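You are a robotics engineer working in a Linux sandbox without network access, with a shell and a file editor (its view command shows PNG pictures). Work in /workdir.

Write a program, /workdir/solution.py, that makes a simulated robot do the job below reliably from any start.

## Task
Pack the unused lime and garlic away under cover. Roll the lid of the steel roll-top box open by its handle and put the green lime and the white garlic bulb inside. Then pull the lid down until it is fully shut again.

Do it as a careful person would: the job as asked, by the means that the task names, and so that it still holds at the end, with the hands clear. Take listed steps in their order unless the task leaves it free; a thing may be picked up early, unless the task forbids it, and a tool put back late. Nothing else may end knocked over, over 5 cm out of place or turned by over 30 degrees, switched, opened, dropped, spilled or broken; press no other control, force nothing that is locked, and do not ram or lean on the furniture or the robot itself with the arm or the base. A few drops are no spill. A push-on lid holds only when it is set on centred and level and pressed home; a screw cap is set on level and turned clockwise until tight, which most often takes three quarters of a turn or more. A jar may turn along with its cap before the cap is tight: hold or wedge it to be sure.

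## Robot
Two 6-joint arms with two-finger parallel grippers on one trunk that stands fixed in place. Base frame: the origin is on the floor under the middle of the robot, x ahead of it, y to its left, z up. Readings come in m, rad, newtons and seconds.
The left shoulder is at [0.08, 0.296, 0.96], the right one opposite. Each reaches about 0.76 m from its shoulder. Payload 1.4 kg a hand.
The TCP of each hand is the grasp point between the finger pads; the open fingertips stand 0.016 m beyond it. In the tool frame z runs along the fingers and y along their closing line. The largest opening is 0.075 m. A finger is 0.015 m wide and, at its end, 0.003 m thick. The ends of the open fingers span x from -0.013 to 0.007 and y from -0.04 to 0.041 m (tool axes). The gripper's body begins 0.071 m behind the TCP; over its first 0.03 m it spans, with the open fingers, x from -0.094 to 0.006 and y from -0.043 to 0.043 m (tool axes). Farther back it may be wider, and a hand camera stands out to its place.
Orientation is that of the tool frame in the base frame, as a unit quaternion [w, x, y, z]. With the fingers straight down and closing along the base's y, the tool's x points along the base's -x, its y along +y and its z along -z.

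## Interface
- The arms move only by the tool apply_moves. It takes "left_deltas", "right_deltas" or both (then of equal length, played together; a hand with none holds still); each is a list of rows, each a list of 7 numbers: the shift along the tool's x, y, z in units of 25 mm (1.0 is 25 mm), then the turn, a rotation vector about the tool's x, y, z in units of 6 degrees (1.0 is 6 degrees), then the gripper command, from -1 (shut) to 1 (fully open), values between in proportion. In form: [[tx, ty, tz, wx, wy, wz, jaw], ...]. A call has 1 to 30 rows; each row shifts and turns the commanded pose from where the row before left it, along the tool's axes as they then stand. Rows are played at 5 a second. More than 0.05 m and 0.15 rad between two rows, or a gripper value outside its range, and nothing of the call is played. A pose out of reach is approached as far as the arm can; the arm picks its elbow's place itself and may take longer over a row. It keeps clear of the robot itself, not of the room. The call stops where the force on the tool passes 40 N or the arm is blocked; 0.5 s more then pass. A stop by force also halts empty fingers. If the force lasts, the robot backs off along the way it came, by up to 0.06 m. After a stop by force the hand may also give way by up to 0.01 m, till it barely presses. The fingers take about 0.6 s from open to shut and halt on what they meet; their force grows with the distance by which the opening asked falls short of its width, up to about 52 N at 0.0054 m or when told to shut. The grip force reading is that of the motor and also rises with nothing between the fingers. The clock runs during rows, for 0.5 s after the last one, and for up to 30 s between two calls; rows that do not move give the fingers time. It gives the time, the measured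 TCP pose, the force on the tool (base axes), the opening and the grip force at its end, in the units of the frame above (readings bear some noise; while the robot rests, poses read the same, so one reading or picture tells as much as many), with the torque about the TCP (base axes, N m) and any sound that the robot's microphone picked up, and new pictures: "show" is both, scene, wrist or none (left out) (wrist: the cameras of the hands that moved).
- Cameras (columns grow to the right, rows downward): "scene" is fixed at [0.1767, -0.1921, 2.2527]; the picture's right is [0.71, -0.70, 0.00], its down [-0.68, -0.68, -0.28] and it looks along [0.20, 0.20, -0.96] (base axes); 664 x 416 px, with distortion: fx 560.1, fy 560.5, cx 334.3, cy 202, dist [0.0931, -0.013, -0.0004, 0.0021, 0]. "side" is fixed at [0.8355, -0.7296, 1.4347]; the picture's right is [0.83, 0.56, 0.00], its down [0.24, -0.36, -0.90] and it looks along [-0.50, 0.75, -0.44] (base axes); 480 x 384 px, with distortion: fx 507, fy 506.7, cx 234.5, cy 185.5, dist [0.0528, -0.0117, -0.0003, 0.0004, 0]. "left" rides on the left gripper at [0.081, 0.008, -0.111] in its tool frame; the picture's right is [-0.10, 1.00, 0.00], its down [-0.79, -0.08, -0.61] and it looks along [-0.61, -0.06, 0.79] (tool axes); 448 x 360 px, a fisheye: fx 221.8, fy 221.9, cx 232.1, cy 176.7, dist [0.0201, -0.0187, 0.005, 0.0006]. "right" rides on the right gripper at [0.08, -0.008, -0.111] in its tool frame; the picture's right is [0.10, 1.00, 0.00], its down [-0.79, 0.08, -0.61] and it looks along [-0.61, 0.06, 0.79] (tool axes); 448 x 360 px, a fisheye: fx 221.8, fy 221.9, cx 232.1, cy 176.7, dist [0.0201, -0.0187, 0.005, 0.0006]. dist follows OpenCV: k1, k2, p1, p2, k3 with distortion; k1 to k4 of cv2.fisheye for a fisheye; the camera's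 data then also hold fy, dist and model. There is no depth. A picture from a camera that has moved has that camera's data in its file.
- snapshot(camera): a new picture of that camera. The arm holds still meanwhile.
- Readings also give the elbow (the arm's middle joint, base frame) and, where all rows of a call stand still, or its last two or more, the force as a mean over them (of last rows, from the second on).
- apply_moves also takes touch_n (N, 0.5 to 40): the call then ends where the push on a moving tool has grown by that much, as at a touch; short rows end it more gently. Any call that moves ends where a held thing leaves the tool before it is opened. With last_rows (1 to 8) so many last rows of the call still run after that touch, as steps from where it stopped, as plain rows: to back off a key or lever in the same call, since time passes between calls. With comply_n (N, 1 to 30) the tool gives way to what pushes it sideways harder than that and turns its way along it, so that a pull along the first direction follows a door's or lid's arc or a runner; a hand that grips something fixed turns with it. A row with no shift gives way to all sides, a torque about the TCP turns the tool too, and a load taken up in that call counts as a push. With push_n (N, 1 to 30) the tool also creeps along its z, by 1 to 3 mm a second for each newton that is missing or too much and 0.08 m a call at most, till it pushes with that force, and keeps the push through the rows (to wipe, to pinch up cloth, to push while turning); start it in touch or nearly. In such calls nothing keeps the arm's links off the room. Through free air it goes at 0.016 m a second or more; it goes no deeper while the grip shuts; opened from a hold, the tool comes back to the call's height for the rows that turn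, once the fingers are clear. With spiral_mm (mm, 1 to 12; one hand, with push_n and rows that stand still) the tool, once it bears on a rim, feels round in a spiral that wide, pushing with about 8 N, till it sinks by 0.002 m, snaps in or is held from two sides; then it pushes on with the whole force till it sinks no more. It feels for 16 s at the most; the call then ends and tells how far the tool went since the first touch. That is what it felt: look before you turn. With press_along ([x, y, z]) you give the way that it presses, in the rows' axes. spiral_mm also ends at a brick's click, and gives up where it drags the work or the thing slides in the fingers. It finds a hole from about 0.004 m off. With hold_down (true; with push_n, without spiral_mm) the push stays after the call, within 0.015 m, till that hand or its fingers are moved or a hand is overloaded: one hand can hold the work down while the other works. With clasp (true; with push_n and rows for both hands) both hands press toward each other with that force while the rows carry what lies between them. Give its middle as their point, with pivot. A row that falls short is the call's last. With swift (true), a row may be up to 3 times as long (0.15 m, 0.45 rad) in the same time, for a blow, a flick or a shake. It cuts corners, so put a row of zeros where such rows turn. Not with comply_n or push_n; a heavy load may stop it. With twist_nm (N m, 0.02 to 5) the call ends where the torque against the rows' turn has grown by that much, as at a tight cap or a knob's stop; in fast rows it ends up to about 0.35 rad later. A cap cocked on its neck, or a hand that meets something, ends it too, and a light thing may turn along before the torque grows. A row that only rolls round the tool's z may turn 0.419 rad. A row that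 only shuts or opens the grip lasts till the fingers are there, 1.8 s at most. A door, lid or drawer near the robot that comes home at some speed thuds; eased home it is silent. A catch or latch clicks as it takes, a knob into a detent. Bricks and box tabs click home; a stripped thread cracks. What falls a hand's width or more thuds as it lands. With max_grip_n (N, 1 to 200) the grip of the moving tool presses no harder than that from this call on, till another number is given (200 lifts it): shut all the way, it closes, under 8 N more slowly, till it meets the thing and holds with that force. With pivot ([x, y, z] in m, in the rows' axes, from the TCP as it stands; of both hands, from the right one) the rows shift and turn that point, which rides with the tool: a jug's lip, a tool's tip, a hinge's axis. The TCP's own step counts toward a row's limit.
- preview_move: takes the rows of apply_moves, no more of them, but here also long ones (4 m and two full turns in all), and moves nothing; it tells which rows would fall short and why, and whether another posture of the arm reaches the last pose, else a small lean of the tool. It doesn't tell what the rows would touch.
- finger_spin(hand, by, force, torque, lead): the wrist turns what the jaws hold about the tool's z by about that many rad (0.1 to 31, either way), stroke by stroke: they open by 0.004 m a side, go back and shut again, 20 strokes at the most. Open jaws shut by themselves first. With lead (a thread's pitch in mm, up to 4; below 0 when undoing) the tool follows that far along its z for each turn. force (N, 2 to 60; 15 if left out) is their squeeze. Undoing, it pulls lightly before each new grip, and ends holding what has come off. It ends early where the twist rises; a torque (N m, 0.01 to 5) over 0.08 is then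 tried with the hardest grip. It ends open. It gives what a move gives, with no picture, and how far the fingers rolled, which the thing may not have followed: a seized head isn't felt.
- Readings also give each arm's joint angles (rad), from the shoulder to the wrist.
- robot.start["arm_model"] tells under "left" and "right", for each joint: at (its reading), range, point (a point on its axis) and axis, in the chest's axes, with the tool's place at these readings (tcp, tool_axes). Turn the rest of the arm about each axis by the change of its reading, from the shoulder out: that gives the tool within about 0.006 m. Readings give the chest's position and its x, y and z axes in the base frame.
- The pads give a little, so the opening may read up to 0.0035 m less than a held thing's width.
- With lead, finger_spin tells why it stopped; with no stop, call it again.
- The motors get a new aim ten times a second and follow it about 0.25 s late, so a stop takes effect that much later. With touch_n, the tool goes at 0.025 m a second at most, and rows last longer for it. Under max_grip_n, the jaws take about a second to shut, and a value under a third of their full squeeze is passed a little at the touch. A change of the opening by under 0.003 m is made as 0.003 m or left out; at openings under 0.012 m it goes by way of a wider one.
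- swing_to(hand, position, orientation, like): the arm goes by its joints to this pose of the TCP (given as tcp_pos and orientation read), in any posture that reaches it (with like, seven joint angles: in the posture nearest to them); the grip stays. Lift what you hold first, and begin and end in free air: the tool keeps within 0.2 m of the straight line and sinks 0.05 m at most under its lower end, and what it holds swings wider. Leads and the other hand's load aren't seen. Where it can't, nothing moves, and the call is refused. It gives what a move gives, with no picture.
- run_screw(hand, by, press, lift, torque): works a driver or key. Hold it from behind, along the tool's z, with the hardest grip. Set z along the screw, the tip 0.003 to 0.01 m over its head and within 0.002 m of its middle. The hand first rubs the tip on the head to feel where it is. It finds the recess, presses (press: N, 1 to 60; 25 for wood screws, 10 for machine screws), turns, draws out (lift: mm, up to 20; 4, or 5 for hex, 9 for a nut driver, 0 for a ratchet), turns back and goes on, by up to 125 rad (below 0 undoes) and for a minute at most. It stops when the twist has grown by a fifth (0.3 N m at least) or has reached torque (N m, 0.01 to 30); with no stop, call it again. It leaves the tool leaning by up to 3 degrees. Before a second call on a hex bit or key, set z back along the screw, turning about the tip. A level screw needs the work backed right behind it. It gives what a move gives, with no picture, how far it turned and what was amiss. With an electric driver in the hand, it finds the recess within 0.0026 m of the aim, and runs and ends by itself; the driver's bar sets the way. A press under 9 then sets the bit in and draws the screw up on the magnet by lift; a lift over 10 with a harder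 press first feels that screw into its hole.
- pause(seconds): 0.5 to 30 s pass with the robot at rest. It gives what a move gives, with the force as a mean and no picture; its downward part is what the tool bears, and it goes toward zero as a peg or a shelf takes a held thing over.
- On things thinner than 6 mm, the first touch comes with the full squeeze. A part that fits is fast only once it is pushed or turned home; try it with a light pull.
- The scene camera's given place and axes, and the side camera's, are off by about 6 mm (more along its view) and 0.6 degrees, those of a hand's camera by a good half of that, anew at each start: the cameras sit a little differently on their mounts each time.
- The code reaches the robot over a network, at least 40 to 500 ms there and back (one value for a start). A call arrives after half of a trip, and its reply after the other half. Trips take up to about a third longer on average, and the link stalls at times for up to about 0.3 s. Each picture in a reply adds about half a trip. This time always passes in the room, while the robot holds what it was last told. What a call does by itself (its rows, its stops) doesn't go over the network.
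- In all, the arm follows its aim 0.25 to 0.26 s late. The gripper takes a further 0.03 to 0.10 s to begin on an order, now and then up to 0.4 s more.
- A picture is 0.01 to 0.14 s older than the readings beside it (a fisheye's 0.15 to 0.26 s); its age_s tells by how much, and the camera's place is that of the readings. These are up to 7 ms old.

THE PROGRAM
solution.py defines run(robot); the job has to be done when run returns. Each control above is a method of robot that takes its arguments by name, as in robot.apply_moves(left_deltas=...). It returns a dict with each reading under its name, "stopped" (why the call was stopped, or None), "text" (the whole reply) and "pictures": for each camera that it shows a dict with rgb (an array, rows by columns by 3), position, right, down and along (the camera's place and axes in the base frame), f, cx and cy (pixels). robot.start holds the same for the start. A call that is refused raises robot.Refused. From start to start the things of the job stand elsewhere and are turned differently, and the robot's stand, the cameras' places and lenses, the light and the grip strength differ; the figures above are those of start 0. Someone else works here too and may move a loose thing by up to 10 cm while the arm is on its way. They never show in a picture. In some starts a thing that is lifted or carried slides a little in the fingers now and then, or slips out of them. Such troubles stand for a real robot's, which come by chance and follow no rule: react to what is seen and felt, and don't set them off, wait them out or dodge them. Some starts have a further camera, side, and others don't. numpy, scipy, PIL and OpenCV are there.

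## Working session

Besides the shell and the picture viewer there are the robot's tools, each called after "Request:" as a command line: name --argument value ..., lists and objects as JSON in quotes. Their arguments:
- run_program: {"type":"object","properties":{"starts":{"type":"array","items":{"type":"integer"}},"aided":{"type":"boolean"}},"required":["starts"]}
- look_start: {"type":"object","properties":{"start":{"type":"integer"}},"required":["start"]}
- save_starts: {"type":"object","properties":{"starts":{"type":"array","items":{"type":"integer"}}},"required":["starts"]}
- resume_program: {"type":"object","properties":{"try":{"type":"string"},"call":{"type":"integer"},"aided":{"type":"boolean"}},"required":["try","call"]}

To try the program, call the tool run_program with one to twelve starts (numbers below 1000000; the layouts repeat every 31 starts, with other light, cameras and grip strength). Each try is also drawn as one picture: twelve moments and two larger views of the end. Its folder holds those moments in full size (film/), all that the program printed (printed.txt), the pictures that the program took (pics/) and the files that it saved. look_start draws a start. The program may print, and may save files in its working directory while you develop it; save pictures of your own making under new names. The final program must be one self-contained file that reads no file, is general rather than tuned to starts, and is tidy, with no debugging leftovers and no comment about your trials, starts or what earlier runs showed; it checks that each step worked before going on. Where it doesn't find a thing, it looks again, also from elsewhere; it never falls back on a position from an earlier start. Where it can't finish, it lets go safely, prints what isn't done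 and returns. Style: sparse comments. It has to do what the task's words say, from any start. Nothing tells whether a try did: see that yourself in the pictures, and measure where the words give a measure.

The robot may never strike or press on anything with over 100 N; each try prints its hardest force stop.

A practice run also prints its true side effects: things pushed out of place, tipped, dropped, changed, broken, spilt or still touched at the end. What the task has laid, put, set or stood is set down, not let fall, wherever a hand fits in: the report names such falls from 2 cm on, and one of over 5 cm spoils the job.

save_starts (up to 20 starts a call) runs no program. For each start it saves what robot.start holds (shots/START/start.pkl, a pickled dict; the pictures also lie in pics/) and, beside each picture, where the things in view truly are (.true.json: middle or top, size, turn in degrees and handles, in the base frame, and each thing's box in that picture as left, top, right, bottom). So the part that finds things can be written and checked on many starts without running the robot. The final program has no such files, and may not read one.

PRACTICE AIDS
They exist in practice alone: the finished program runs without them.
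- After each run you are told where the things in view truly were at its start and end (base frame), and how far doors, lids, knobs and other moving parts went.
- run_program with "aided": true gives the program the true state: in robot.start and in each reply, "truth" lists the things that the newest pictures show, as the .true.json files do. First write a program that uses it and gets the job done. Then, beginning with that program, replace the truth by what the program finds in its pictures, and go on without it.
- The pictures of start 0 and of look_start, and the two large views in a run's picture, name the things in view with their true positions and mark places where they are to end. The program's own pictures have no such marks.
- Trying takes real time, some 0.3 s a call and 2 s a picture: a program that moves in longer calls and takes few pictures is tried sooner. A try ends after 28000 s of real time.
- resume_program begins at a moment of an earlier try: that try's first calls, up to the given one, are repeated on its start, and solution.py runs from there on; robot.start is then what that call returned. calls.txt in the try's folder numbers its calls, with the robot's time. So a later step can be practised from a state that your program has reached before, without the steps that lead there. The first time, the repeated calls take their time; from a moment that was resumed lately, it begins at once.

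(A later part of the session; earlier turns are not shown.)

View /workdir/dev/v.png

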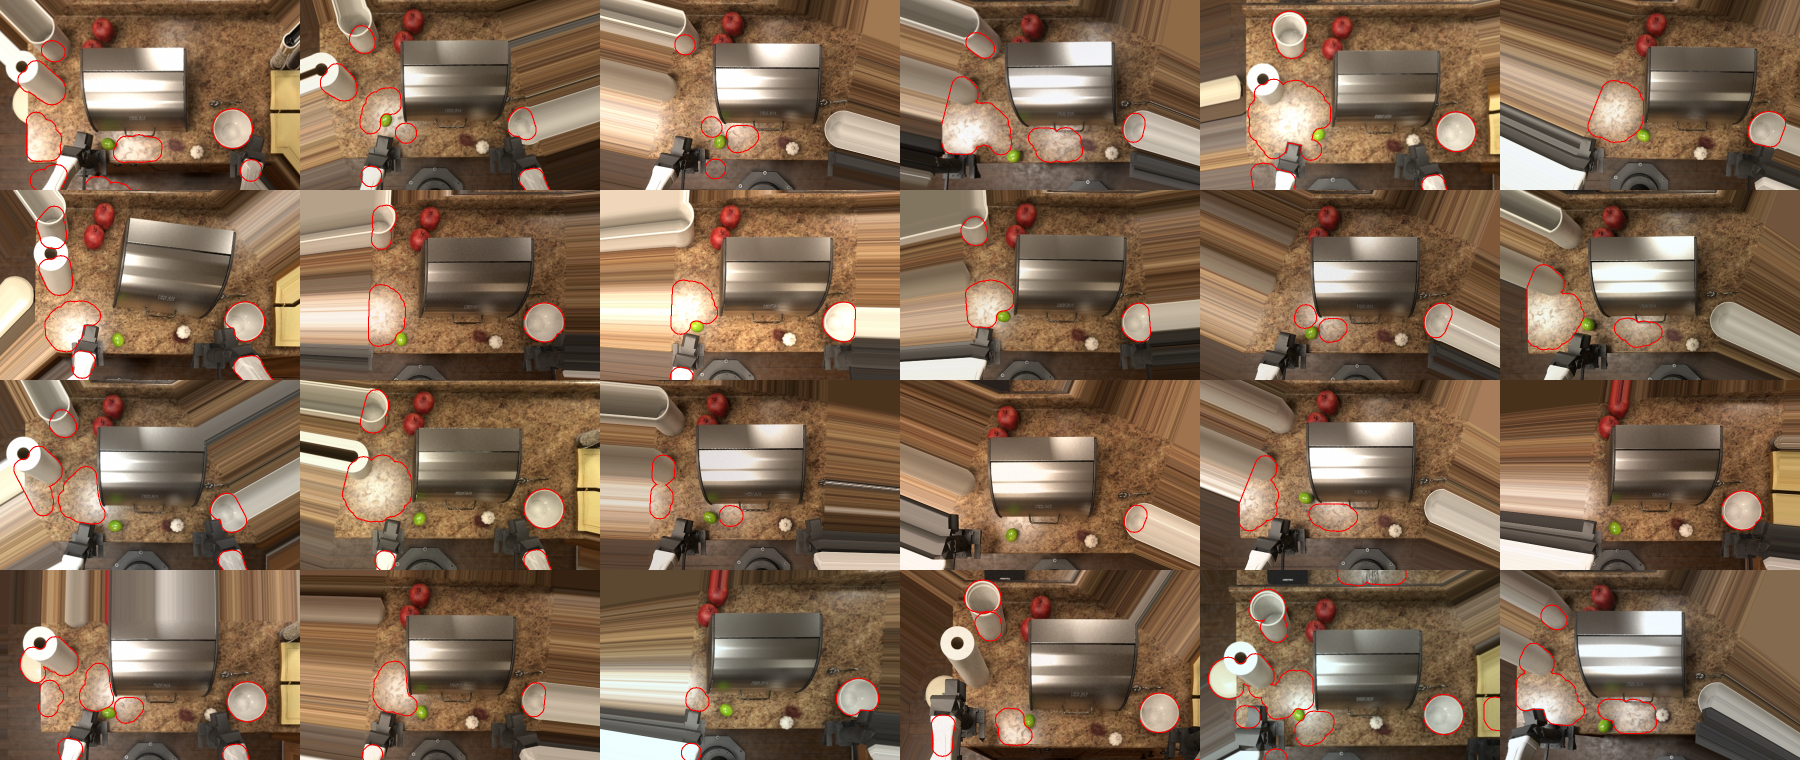

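```bash
cd /workdir; ls; ls src dev runs; wc -l src/*.py; cat src/a_base.py
```

```text
dev
pics
runs
shots
solution.py
src
start0
dev:
box.py
boxfit.pkl
cam.py
e1.py
e2.py
e3.py
fitk.py
hand0.py
k1.py
kin.py
lib0.py
load.py
m0.png
m1.png
m2.png
m3.png
m4.png
m5.png
m6.png
mont.py
summ.py
t1.py
t2.py
t3.py
t4.py
tq.py
v.png
v2.png
vis.py

runs:
003_start0
004_start0
005_start0
005_start2
006_start2
007_start6

src:
a_base.py
b_box.py
c_things.py
  238 src/a_base.py
  129 src/b_box.py
   76 src/c_things.py
  443 total
"""Roll the steel box open, put the lime and the garlic inside, and pull the lid shut.

All planning is done in the frame of the scene picture. Each hand finds itself in
that frame by matching the counter's grain, which removes the error of its readings.
"""
import copy

import cv2
import numpy as np
from scipy.optimize import least_squares
from scipy.spatial.transform import Rotation

X, Y, Z = np.eye(3)
DEG = np.pi / 180
COUNTER = 0.91
AREA = (0.2, 1.0, -0.6, 0.6)
CELL = 0.002
MAX_OPENING = 0.075


class Unfinished(Exception):
    pass


def norm(v):
    return np.linalg.norm(v, axis=-1)


def unit(v):
    return v / norm(v)[..., None]


def rot(v):
    return Rotation.from_rotvec(v).as_matrix()


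def rotvec(R):
    return Rotation.from_matrix(R).as_rotvec()


def turn(axis, angle):
    return rot(np.multiply.outer(angle, axis))


def pointing(heading, pitch, roll=0.0):
    """Tool axes for fingers that point along a heading, pitched below the level."""
    return turn(Z, heading) @ turn(Y, np.pi / 2 + pitch) @ turn(Z, roll)


def lattice(*axes):
    return np.stack(np.meshgrid(*axes, indexing="ij"), -1).reshape(-1, len(axes))


def climb(score, start, step, halvings):
    moves = lattice(*[(0, -1, 1)] * len(step))
    best, step = np.array(start, float), np.array(step, float)
    for _ in range(40):
        tries = best + moves * step
        values = score(tries)
        best = tries[values.argmax()]
        if values.argmax() == 0:
            step, halvings = step / 2, halvings - 1
            if not halvings:
                break
    return best, values.max()


def between(a, b, step=0.012, angle=0.08):
    """Poses on the straight way from a to b, without a."""
    spin = rotvec(a[1].T @ b[1])
    n = max(1, int(np.ceil(max(norm(b[0] - a[0]) / step, norm(spin) / angle))))
    return [(a[0] + s * (b[0] - a[0]), a[1] @ rot(s * spin)) for s in np.arange(1, n + 1) / n]


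def through(*poses):
    return [pose for a, b in zip(poses, poses[1:]) for pose in between(a, b)]


def backed(pose, back, up=0.0):
    return pose[0] - back * pose[1][:, 2] + up * Z, pose[1]


# Pictures

def blur(image, sigma):
    return cv2.GaussianBlur(image, (0, 0), sigma)


def ramp(v, low, high):
    return np.clip((v - low) / (high - low), 0, 1)


def sample(image, uv):
    flat = np.clip(uv, -1e4, 1e4).astype(np.float32).reshape(-1, 2)
    n = len(flat)
    flat = np.vstack([flat, np.zeros((-n % 1024, 2), np.float32)]).reshape(-1, 1024, 2)
    out = cv2.remap(image, flat, None, cv2.INTER_LINEAR, borderMode=cv2.BORDER_REPLICATE)
    return out.reshape(-1, *image.shape[2:])[:n].reshape(*uv.shape[:-1], *image.shape[2:])


def plane(z):
    xs, ys = np.arange(*AREA[:2], CELL), np.arange(*AREA[2:], CELL)
    return np.stack(np.broadcast_arrays(xs[:, None], ys[None], z), -1)


class View:
    def __init__(self, pic):
        self.rgb = np.asarray(pic["rgb"], np.float32)
        self.origin = np.array(pic["position"], float)
        self.axes = rot(rotvec(np.array([pic["right"], pic["down"], pic["along"]]).T))
        self.focal = np.array([pic["f"], pic.get("fy", pic["f"])], float)
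        self.centre = np.array([pic["cx"], pic["cy"]], float)
        self.dist = np.r_[pic.get("dist", []), np.zeros(5)]
        self.fisheye = pic.get("model") == "fisheye"
        self.grey = np.log(self.rgb.mean(2) + 12)
        self.free = np.zeros(self.grey.shape, np.float32)
        self.free[2:-2, 2:-2] = 1
        if self.fisheye:
            pixels = np.dstack(np.indices(self.grey.shape)[::-1])
            self.free[norm((pixels - self.centre) / self.focal) > 1.0] = 0

    def moved(self, R, t):
        other = copy.copy(self)
        other.origin, other.axes, other.free = R @ self.origin + t, R @ self.axes, self.free.copy()
        return other

    def project(self, points):
        x, y, z = np.moveaxis((points - self.origin) @ self.axes, -1, 0)
        k = self.dist
        if self.fisheye:
            r = np.hypot(x, y) + 1e-9
            a = np.arctan2(r, z)
            b = np.minimum(a * a, 2.0)
            s = a * (1 + b * (k[0] + b * (k[1] + b * (k[2] + b * k[3])))) / r
            u, v = x * s, y * s
        else:
            x, y = x / np.maximum(z, 1e-3), y / np.maximum(z, 1e-3)
            r = np.minimum(x * x + y * y, 1.5)
            s = 1 + r * (k[0] + r * (k[1] + r * k[4]))
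            u = x * s + 2 * k[2] * x * y + k[3] * (r + 2 * x * x)
            v = y * s + k[2] * (r + 2 * y * y) + 2 * k[3] * x * y
        return np.stack([u, v], -1) * self.focal + self.centre

    def without(self, solids):
        """The same view with these convex solids masked out."""
        other = self.moved(np.eye(3), 0)
        for corners in solids:
            uv = np.clip(self.project(corners), -3000, 3000).round().astype(np.int32)
            cv2.fillConvexPoly(other.free, cv2.convexHull(uv), 0)
        return other

    def edge_field(self, sigma):
        smooth = blur(self.grey, 0.7)
        g = (cv2.Scharr(smooth, -1, 1, 0) + 1j * cv2.Scharr(smooth, -1, 0, 1)) / 32
        field = self.free * g * g / (np.abs(g) ** 2 + 0.07 ** 2)
        return blur(np.dstack([field.real, field.imag]).astype(np.float32), sigma)

    def edge_support(self, field, edges):
        """How well the picture's edges run along short segments, -1 to 1 for each."""
        uv = self.project(edges)
        mid = uv.mean(-2)
        du, dv = np.moveaxis(uv[..., 1, :] - uv[..., 0, :], -1, 0)
        f = sample(field, mid)
        along = (f[..., 0] * (dv * dv - du * du) - 2 * f[..., 1] * du * dv) / (du * du + dv * dv + 1e-9)
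        return along * sample(self.free, mid)


class Counter:
    """A map of the counter's grain, in which a camera can be placed."""
    PATCH = 11

    def __init__(self, scene):
        self.points = plane(COUNTER)
        self.valid, self.map = self.grain(scene, 0.3)

    def grain(self, view, sigma):
        uv = view.project(self.points)
        valid = (sample(view.free, uv) > 0.9) & (unit(self.points - view.origin)[..., 2] < -0.27)
        values, weight = sample(blur(view.grey, sigma), uv), valid.astype(np.float32)

        def smooth(v, s):
            return blur(v * weight, s) / (blur(weight, s) + 1e-4)

        band = smooth(values, 0.9) - smooth(values, 4.0)
        return valid, weight * np.clip(band / np.sqrt(smooth(band * band, 6.0) + 0.015 ** 2), -2, 2)

    def matches(self, view, reach):
        valid, seen = self.grain(view, 0.8)
        n, edge = self.PATCH, self.PATCH + reach
        whole = cv2.blur((valid & self.valid).astype(np.float32), (2 * n + 1,) * 2) > 0.8
        cells = np.argwhere(whole[edge:-edge:6, edge:-edge:6]) * 6 + edge
        cells = cells[np.argsort(norm(self.points[tuple(cells.T)] - view.origin))[:500]]
        pairs = []
        for i, j in cells:
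            score = cv2.matchTemplate(self.map[i - edge:i + edge + 1, j - edge:j + edge + 1],
                                      seen[i - n:i + n + 1, j - n:j + n + 1], cv2.TM_CCOEFF_NORMED)
            a, b = np.unravel_index(score.argmax(), score.shape)
            if score[a, b] < 0.45 or not (0 < a < 2 * reach and 0 < b < 2 * reach):
                continue
            s = score[a - 1:a + 2, b - 1:b + 2]
            slope = np.array([s[2, 1] - s[0, 1], s[1, 2] - s[1, 0]]) / 2
            twist = (s[0, 2] + s[2, 0] - s[0, 0] - s[2, 2]) / 4
            bend = np.array([[2 * s[1, 1] - s[0, 1] - s[2, 1], twist], [twist, 2 * s[1, 1] - s[1, 0] - s[1, 2]]])
            low, high = np.linalg.eigvalsh(bend)
            if low > max(0.2 * high, 1e-3):
                shift = np.array([a, b]) - reach + np.linalg.solve(bend, slope)
                pairs.append([self.points[i, j], self.points[i, j] + np.r_[shift * CELL, 0]])
        return np.reshape(pairs, (-1, 2, 3)).transpose(1, 0, 2)

    def register(self, view, centre, spread):
        """The shift, and the turn about centre, that put the view on the map; None if unsure."""
        x = np.zeros(6)
        for reach, tol in ((22, 0.004), (8, 0.002), (4, 0.0015)):
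            R = rot(x[3:])
            guess = view.moved(R, centre + x[:3] - R @ centre)
            seen, places = self.matches(guess, reach)
            if len(seen) < 10:
                return None
            rays = (seen - guess.origin) @ R

            def miss(x):
                spin = rot(x[3:])
                origin, d = spin @ (view.origin - centre) + centre + x[:3], rays @ spin.T
                return (origin + d * ((COUNTER - origin[2]) / d[:, 2:]) - places)[:, :2]

            def cost(x, good):
                return np.r_[miss(x)[good].ravel() / tol, x / np.repeat(spread, 3)]

            shift = places - seen
            agree = norm(shift[:, None] - shift) < 0.004 + 0.12 * np.minimum(norm(seen[:, None] - seen), 0.08)
            good = agree[agree.sum(1).argmax()]
            for _ in range(3):
                x = least_squares(cost, x, args=(good,), loss="soft_l1", x_scale=np.repeat(spread, 3)).x
                good = norm(miss(x)) < 1.5 * tol
        sure = good.sum() >= max(18, 0.5 * len(good)) and norm(x[:3]) < 0.06 and norm(x[3:]) < 12 * DEG
        return (x[:3], rot(x[3:])) if sure else None
```

```bash
cd /workdir; cat src/b_box.py src/c_things.py
```

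```text
# The box

def segments(path, n):
    path = np.array(path, float)
    along = np.r_[0, np.cumsum(norm(np.diff(path, axis=0)))]
    s = (np.arange(n) + 0.5) / n * along[-1]
    return np.stack([np.stack([np.interp(s + d, along, c) for c in path.T], -1) for d in (-0.001, 0.001)], 1)


def meet(*distances):
    """Signed distance to the overlap of regions that meet at right angles."""
    d = np.stack(np.broadcast_arrays(*distances), -1)
    return norm(np.maximum(d, 0)) + np.minimum(d.max(-1), 0)


class Box:
    """Its frame lies on the counter under the lid's axis: x to the back, y along the axis."""
    RADIUS, BACK, HALF, FLOOR = 0.175, 0.087, 0.19, 0.01
    BAR, BAR_ANGLE, BAR_HALF = 0.2055, 12 * DEG, 0.055
    OPEN = 78 * DEG

    def __init__(self, pose, lid=0.0):
        self.pose, self.lid = np.array(pose[:3]), lid
        self.yaw, self.origin, self.axes = pose[2], np.r_[pose[:2], COUNTER], turn(Z, pose[2])

    def world(self, points):
        return np.asarray(points) @ self.axes.T + self.origin

    def local(self, points):
        return (points - self.origin) @ self.axes

    @classmethod
    def arc(cls, radius, angle, y=0.0):
        return np.stack(np.broadcast_arrays(-radius * np.cos(angle), y, cls.FLOOR + radius * np.sin(angle)), -1)

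    @classmethod
    def profile(cls, radius, y):
        return np.vstack([cls.arc(radius, np.linspace(0, np.pi / 2, 13), y), (cls.BACK, y, cls.FLOOR + radius)])

    @classmethod
    def body_edges(cls):
        rims = [segments(cls.profile(0.172, y), 30) for y in (-0.19, -0.18, 0.18, 0.19)]
        lines = [segments([(x, -0.175, z), (x, 0.175, z)], n)
                 for x, z, n in ((0.002, 0.181, 30), (0.089, 0.181, 20), (-0.169, cls.FLOOR, 30))]
        return np.vstack(rims + lines)

    @classmethod
    def handle_edges(cls, lid):
        half = [(0.172, cls.BAR_HALF), (cls.BAR - 0.007, cls.BAR_HALF), (cls.BAR, cls.BAR_HALF - 0.007)]
        path = half + [(r, -y) for r, y in half[::-1]]
        return segments([cls.arc(r, lid + cls.BAR_ANGLE, y) for r, y in path], 24)

    def bar(self, lid, y):
        return self.world(self.arc(self.BAR, lid + self.BAR_ANGLE, y))

    def lid_for(self, bar):
        x, _, z = self.local(bar)
        return np.arctan2(z - self.FLOOR, -x) - self.BAR_ANGLE

    def solids(self):
        def section(y):
            return np.vstack([self.profile(self.RADIUS + 0.004, y), (self.BACK, y, 0), (-self.RADIUS - 0.004, y, 0)])

        ys = np.linspace(-self.HALF - 0.004, self.HALF + 0.004, 13)
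        return [self.world(np.vstack([section(a), section(b)])) for a, b in zip(ys, ys[1:])]

    def on_floor(self, points):
        x, y, _ = np.moveaxis(self.local(points), -1, 0)
        return (x > -0.171) & (x < self.BACK) & (np.abs(y) < self.HALF)

    def distance(self, points, handle=True):
        """Distance to the walls, the top and the lid; the floor counts as ground."""
        x, y, z = np.moveaxis(self.local(points), -1, 0)
        y, z = np.abs(y), z - self.FLOOR

        def to_rod(radius, angle):
            return np.hypot(x + radius * np.cos(angle), z - radius * np.sin(angle))

        outline = np.where(x < 0, np.hypot(x, np.maximum(z, 0)) - self.RADIUS, meet(x - self.BACK, z - self.RADIUS))
        angle = np.clip(np.arctan2(np.maximum(z, 0), -x), self.lid, self.lid + np.pi / 2)
        parts = [meet(outline, np.abs(y - self.HALF + 0.005) - 0.005),
                 meet(to_rod(0.169, angle) - 0.002, y - self.HALF),
                 meet(np.abs(z - 0.172) - 0.003, -x, x - self.BACK, y - self.HALF),
                 meet(np.abs(x - self.BACK) - 0.003, z - self.RADIUS, y - self.HALF)]
        if handle:
            parts.append(meet(to_rod(self.BAR - 0.008, self.lid + self.BAR_ANGLE) - 0.012, y - self.BAR_HALF - 0.004))
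        return np.min(parts, 0)


def box_scorer(view, edges, sigma):
    """Scores box poses given as x, y, yaw and height."""
    field = view.edge_field(sigma)

    def score(poses):
        points = edges.reshape(-1, 3) @ turn(Z, poses[:, 2]).transpose(0, 2, 1)
        points += (poses[:, [0, 1, 3]] + COUNTER * Z)[:, None]
        return view.edge_support(field, points.reshape(len(poses), -1, 2, 3)).mean(-1)

    return score


def find_box(view, near=None):
    """Pose (x, y, yaw, height error) and score of the best match, anywhere or near a known pose."""
    edges = Box.body_edges()
    if near is None:
        poses = lattice(np.arange(0.42, 0.95, 0.012), np.arange(-0.36, 0.36, 0.012), np.arange(-36, 37, 4) * DEG, [0])
        edges, seeds, rise = np.vstack([edges, Box.handle_edges(0.0)]), 12, 0.012
    else:
        span = np.arange(-12, 13) * 0.01
        poses = lattice(span, span, np.arange(-20, 21, 4) * DEG, [0]) + np.r_[near, 0]
        seeds, rise = 5, 0.0
    coarse = box_scorer(view, edges[::4], 3.0)
    medium, fine = box_scorer(view, edges[::2], 1.8), box_scorer(view, edges, 0.8)
    values = np.concatenate([coarse(part) for part in np.array_split(poses, 20)])
    starts = [] if near is None else [np.r_[near, 0]]
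    for _ in range(seeds):
        seed = poses[values.argmax()]
        values[np.abs((poses - seed) * (1, 1, 0.2, 0)).max(1) < 0.02] = -1
        starts.append(climb(medium, seed, (0.004, 0.004, 0.02, rise), 2)[0])
    return max((climb(fine, s, (0.002, 0.002, 0.01, rise / 2), 4) for s in starts), key=lambda found: found[1])


def lid_support(view, box, angles):
    edges = box.world(np.array([Box.handle_edges(a) for a in angles]))
    support = view.edge_support(view.edge_field(1.5 if view.fisheye else 0.8), edges)
    posts = np.r_[:5, -5:0]
    return 0.5 * support.mean(1) + 0.5 * support[:, posts].mean(1)


# The lime and the garlic

def greenness(view):
    r, g, b = np.moveaxis(blur(view.rgb, 0.6) + 8, -1, 0)
    return ramp(np.log(g / r), -0.06, 0.08) * ramp(np.log(g / b), 0.2, 0.5) * ramp(g, 35, 70)


def whiteness(view):
    rgb = blur(view.rgb, 0.6) + 8
    return ramp(rgb.min(2) / rgb.max(2), 0.5, 0.72) * ramp(rgb.mean(2), 70, 130)


class Thing:
    """An ellipsoid of one colour that lies on the counter or on the box's floor."""

    def __init__(self, name, radii, colour):
        self.name, self.radii, self.colour = name, np.array(radii), colour
        self.pos, self.yaw, self.packed = None, 0.0, False

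    def centres(self, xy, box):
        points = np.c_[xy, np.full(len(xy), COUNTER + self.radii[2])]
        return points + np.outer(box.on_floor(points), Box.FLOOR * Z)

    def outline(self, view, centres, yaws, n):
        """Middles of the silhouettes and the spokes from there to their rims."""
        shape = turn(Z, yaws) * self.radii
        eye = np.einsum("nij,ni->nj", shape, view.origin - centres) / self.radii ** 2
        far = np.maximum(norm(eye), 1.2)[:, None]
        across = unit(np.cross(eye, (0.03, 0.02, 1)))
        down = np.cross(unit(eye), across)
        angles = np.arange(n)[:, None] * 2 * np.pi / n
        ring = (across[:, None] * np.cos(angles) + down[:, None] * np.sin(angles)) * np.sqrt(1 - far ** -2)[..., None]
        return centres + np.einsum("nij,nj->ni", shape, unit(eye) / far), ring @ shape.transpose(0, 2, 1)

    def scorer(self, view, box, n, gap):
        colour = self.colour(view).astype(np.float32)

        def score(places):
            middle, spokes = self.outline(view, self.centres(places[:, :2], box), places[:, 2], n)
            core, inner, outer = (view.project(middle[:, None] + k * spokes) for k in (0.45, 1 - gap, 1 + gap))
            seen = sample(view.free, inner) * sample(view.free, outer)
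            step = (seen * (sample(colour, inner) - sample(colour, outer))).sum(1) / np.maximum(seen.sum(1), 0.7 * n)
            return step * sample(colour * view.free, core).mean(1)

        return score

    def find(self, view, box, near=None, reach=0.0):
        """Position, yaw and score of the best match."""
        if near is None:
            places = lattice(np.arange(0.25, 0.85, 0.006), np.arange(-0.52, 0.52, 0.006), [0])
        else:
            span = np.arange(-reach, reach + 0.001, 0.004)
            places = lattice(near[0] + span, near[1] + span, [self.yaw])
        centres = self.centres(places[:, :2], box)
        room = box.distance(centres, handle=False) > 0.5 * self.radii[2]
        room &= ~box.on_floor(centres) | (box.lid > 30 * DEG)
        values = np.where(room, self.scorer(view, box, 12, 0.25)(places), -1)
        medium, fine, found = self.scorer(view, box, 32, 0.15), self.scorer(view, box, 48, 0.08), []
        for _ in range(3):
            seed = places[values.argmax()].copy()
            values[norm(places[:, :2] - seed[:2]) < 0.025] = -1
            yaws = np.arange(0, np.pi, 0.5) if self.radii[0] > self.radii[1] else [0]
            best = max((climb(fine, climb(medium, np.r_[seed[:2], a], (0.003, 0.003, 0), 1)[0], (0.002, 0.002, 0.2), 3)
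                        for a in yaws), key=lambda f: f[1])[0]
            found.append((self.centres(best[None, :2], box)[0], best[2], medium(best[None])[0]))
        return max(found, key=lambda f: f[2])


def find_crockery(view):
    """Distance from each map cell to large white things, such as a bowl, taken at their rims' height."""
    uv = view.project(plane(COUNTER + 0.055))
    white = ((sample(whiteness(view).astype(np.float32), uv) > 0.5) & (sample(view.free, uv) > 0.5)).astype(np.uint8)
    white = cv2.morphologyEx(white, cv2.MORPH_OPEN, cv2.getStructuringElement(cv2.MORPH_ELLIPSE, (37, 37)))
    return cv2.distanceTransform(1 - white, cv2.DIST_L2, 5) * CELL
```

```bash
cd /workdir; cat dev/kin.py dev/hand0.py dev/e3.py dev/load.py dev/mont.py
```

```text
import numpy as np, cv2, pickle
from scipy.spatial.transform import Rotation as Rot
np.set_printoptions(precision=4, suppress=True, linewidth=200)
X,Y,Z=np.eye(3)
def unit(v):
    v=np.asarray(v,float); return v/np.linalg.norm(v,axis=-1,keepdims=True)
def rot(v): return Rot.from_rotvec(v).as_matrix()
def rotvec(R): return Rot.from_matrix(R).as_rotvec()
def qmat(q): return Rot.from_quat([q[1],q[2],q[3],q[0]]).as_matrix()
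def frame(z,y):
    z=unit(z); y=np.asarray(y,float); y=unit(y-z*(y@z)); return np.column_stack([np.cross(y,z),y,z])
def turn(axis, angle):
    return rot(np.multiply.outer(angle, axis))
class Chain:
    def __init__(self, model, chest):
        pts = np.array(model["point"]) + chest
        axes = np.array(model["axis"])
        self.base = np.r_[pts[0, :2], pts[1, 2]]
        wrist = pts[6] + axes[6] * ((pts[5] - pts[6]) @ axes[6])
        self.links = np.linalg.norm(np.diff([self.base, pts[1], pts[3], pts[4], wrist], axis=0), axis=1)
        tcp, tool = np.array(model["tcp"]) + chest, Rot.from_matrix(np.array(model["tool_axes"]).T).as_matrix()
        self.offset = (tcp - wrist) @ tool
        keep = [0, 1, 3, 4, 5, 6]
        self.zero = self.solve(tcp, tool)-np.array(model["at"])[keep]
        self.limits = np.array(model["range"])[keep]
        self.limits[1:5] += self.zero[1:5, None]
        self.limits[2, 0] = 0.15
    def solve(self, p, R):
        l0, l1, l2, l3 = self.links
        w = p - R @ self.offset - self.base
        yaw = np.arctan2(w[..., 1], w[..., 0])
        M = turn(Z, -yaw) @ R
        pitch = np.arctan2(M[..., 0, 2], M[..., 2, 2]) % (2 * np.pi)
        r = np.hypot(w[..., 0], w[..., 1]) - l0 - l3 * np.sin(pitch)
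        h = w[..., 2] - l3 * np.cos(pitch)
        elbow = np.arccos(np.clip((r * r + h * h - l1 * l1 - l2 * l2) / (2 * l1 * l2), -1, 1))
        lift = np.arctan2(r, h) - np.arctan2(l2 * np.sin(elbow), l1 + l2 * np.cos(elbow))
        return np.stack([yaw, lift, elbow, pitch - lift - elbow, np.arcsin(np.clip(-M[..., 1, 2], -1, 1)),
                         np.arctan2(M[..., 1, 0], M[..., 1, 1])], -1)
    def slack(self, q):
        return np.minimum(q - self.limits[:, 0], self.limits[:, 1] - q).min(-1)
    def joints(self, q):
        Rz = turn(Z, q[..., 0])
        pts, R = [self.base + self.links[0] * Rz[..., 0]], Rz
        for i in (1, 2, 3):
            R = R @ turn(Y, q[..., i])
            pts.append(pts[-1] + self.links[i] * R[..., 2])
        R = R @ turn(X, q[..., 4])
        side = R[..., 0]
        R = R @ turn(Z, q[..., 5])
        return pts[-1] + R @ self.offset, R, np.stack(pts, -2), side
    def jacobian(self, q):
        p, R, pts, side = self.joints(q)
        across = turn(Z, q[0])[:, 1]
        axes = np.array([Z, across, across, across, side, R[:, 2]])
        return np.hstack([np.cross(axes, p - np.array([self.base, *pts, pts[-1]])), axes]).T
class Hand:
    def __init__(s,robot,side):
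        s.robot=robot; s.side=side; s.r=robot.start; s.p,s.R=s.pose(); s.jaw=s.r[side+'_width']/0.0375-1
    def pose(s): return np.array(s.r[s.side+'_tcp_pos']),qmat(s.r[s.side+'_orientation'])
    def rows(s,poses,step=0.03,turn=0.12,jaw=None):
        out=[]
        if jaw is not None: s.jaw=jaw
        for p,R in poses:
            n=max(1,int(np.ceil(max(np.linalg.norm(p-s.p)/step,np.linalg.norm(rotvec(s.R.T@R))/turn))))
            d=(p-s.p)/n; w=rotvec(s.R.T@R)/n
            for k in range(n):
                out.append([float(x) for x in np.r_[s.R.T@d/0.025,w/np.radians(6),np.clip(s.jaw,-1,1)]]); s.p=s.p+d; s.R=s.R@rot(w)
        return out
    def go(s,poses,step=0.03,turn=0.12,jaw=None,still=0,tag='',**kw):
        rows=s.rows(poses,step,turn,jaw); rows+=[[0]*6+[float(np.clip(s.jaw,-1,1))]]*still
        while rows:
            k=dict(kw)
            if len(rows)>30: k.pop('show',None)
            s.r=s.robot.apply_moves(**{s.side+'_deltas':rows[:30]},**k); rows=rows[30:]
            p,R=s.pose(); r=s.r
            extra=[l for l in r['text'].split('\n') if not l.startswith(('left','right','chest','time'))]
            if extra: print('   ##',extra)
            if VERB: print(tag,'p',p,'err',((p-s.p)*1000).round(1),'rerr',np.degrees(rotvec(R@s.R.T)).round(1),'F',r[s.side+'_contact_force'],'w',r[s.side+'_width'],r[s.side+'_grasp_force'],r['stopped'])
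            if r['stopped']: s.p,s.R=p,R; break
        return s.r
def truth(r,name):
    t=r['truth']
    if isinstance(t,dict): t=t.get('things',t)
    for x in t:
        if x['name']==name: return x
LOG=[]
KP=np.array([80,80,80,10,10,10.])
def run(robot):
    lid=truth(robot.start,'steel roll-top box lid')
    piv=np.array(lid['pivot']); H=np.array(lid['handles'][0])
    side='left' if piv[1]>0 else 'right'; sg=1 if side=='left' else -1
    L=Hand(robot,side); C=Chain(robot.start['arm_model'][side],np.array(robot.start['chest position']))
    sh=Y*sg*SHIFT
    def ori(pitch,yaw):
        z=np.array([np.cos(pitch),0,-np.sin(pitch)]); y=np.array([np.sin(pitch),0,np.cos(pitch)])
        return rot(y*yaw*sg)@frame(z,y*sg)
    def jgo(p,R,**kw):
        q0=C.solve(L.p,L.R); q1=C.solve(p,R); P,RR,_,_=C.joints(np.linspace(q0,q1,12)[1:])
        P[-1]=p;RR[-1]=R
        return L.go(list(zip(P,RR)),**kw)
    def log(tag):
        r=L.r; LOG.append(dict(tag=tag,cp=L.p,cR=L.R,r={k:v for k,v in r.items() if k not in('pictures','text')},side=side))
        t=truth(r,'steel roll-top box lid'); p,R=L.pose(); a=np.radians(t['now']+12.07); F=np.array(r.get(side+'_mean force',r[side+'_contact_force']))
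        print(tag,t['now'],t['pivot'],t['axis'][0],'pitch %.0f'%np.degrees(np.arcsin(-R[2,2])),'Ft %.1f Fr %.1f'%(-F@[np.sin(a),0,np.cos(a)],-F@[-np.cos(a),0,np.sin(a)]),'Ty',r[side+'_torque'][1],'bar',((t['handles'][0]-p)@R*1000).round(0),r[side+'_width'],r[side+'_grasp_force'],r['stopped'] or '')
    if L.p[2]<1: L.go([(L.p+[0,0,0.13],L.R)])
    yaw=np.radians(YAW)
    R=ori(np.radians(45),yaw); H=H+sh
    jgo(H-R[:,2]*0.1+[0,0,0.05],R,jaw=0,still=2,show='both')
    L.go([(H-R[:,2]*0.045,R)],still=2)
    L.go([(H,R)],step=0.015,still=2,show='wrist'); log('free')
    L.go([],jaw=-1,still=7,max_grip_n=GRIP,show='wrist'); log('grip')
    a0=np.arctan2(H[2]-piv[2],piv[0]-H[0]); rad=0.2055
    L.p,L.R=L.p,L.R
    piv=piv+L.pose()[0]-H+sh
    def at(b):
        p=piv+rad*np.array([-np.cos(a0+b),0,np.sin(a0+b)])
        for pitch in np.arange(45,-10,-0.5):
            R=ori(np.radians(pitch),yaw)
            if C.solve(p,R)[2]>0.55: break
        return p,R
    def now():
        d=L.pose()[0]-piv; return np.arctan2(d[2],-d[0])-a0
    def cmd(b,f,g):
        q=C.solve(*at(b)); a=a0+b
        F=f*np.array([np.sin(a),0,np.cos(a)])+g*np.array([np.cos(a),0,-np.sin(a)])
        return C.joints(q+C.jacobian(q)[:3].T@F/KP)[:2]
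    def arc(goal,sgn,tag):
        f=2.;D=np.radians(6)
        for i in range(25):
            b=now()
            if sgn*(goal-b)<np.radians(1): break
            t=b+sgn*min(D,sgn*(goal-b))
            g=DOWN*np.clip((np.degrees(t)-25)/25,0,1)
            L.go([cmd(t,sgn*f,g)],step=0.006,still=2,show='wrist')
            lag=np.degrees(sgn*(t-now()))
            log(tag+' f %.1f lag %.1f read %.1f |'%(f,lag,np.degrees(now())))
            f=np.clip(f+0.5*(lag-1),0,10)
            if L.r['stopped']: break
    arc(np.radians(76),1,'open')
    b=now(); L.go([at(b)],still=2)
    L.go([],jaw=-0.2,still=4,show='both'); log('rel')
    L.go([],jaw=-1,still=7,max_grip_n=GRIP,show='wrist'); log('grip')
    arc(0,-1,'close')
    L.go([at(0)],still=2); L.go([],jaw=0,still=4)
    L.go([(L.p-L.R[:,2]*0.08,L.R)],still=2,show='both'); log('free')
    pickle.dump((LOG,robot.start['arm_model']),open('log.pkl','wb'))
import glob,pickle,json,time,sys
for f in sorted(glob.glob('/workdir/src/[a-e]_*.py')): exec(open(f).read())
np.set_printoptions(precision=4, suppress=True, linewidth=200)
def loadpic(f):
    p=json.load(open(f[:-4]+'.json'))
    p['rgb']=cv2.imread(f)[...,::-1].copy(); return p
def tr(s):
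    T={}
    for f in glob.glob(f'/workdir/shots/{s}/pics/*.true.json'):
        for t in json.load(open(f))['things']: T[t['name']]=t
    return T
def shot(s): return pickle.load(open(f'/workdir/shots/{s}/start.pkl','rb'))
import sys,cv2,numpy as np,glob,os
out,cols,scale=sys.argv[1],int(sys.argv[2]),float(sys.argv[3])
fs=[f for a in sys.argv[4:] for f in sorted(glob.glob(a))]
ims=[cv2.imread(f) for f in fs]
ims=[cv2.putText(cv2.resize(i,None,fx=scale,fy=scale,interpolation=cv2.INTER_CUBIC if scale>1 else cv2.INTER_AREA),f.split('/')[1][-9:]+' '+os.path.basename(f)[:-4],(4,14),0,0.45,(0,255,255),1) for i,f in zip(ims,fs)]
H=max(i.shape[0] for i in ims);W=max(i.shape[1] for i in ims)
R=(len(ims)+cols-1)//cols
M=np.zeros((R*H,cols*W,3),np.uint8)
for k,i in enumerate(ims): M[k//cols*H:k//cols*H+i.shape[0],k%cols*W:k%cols*W+i.shape[1]]=i
cv2.imwrite(out,M)
```

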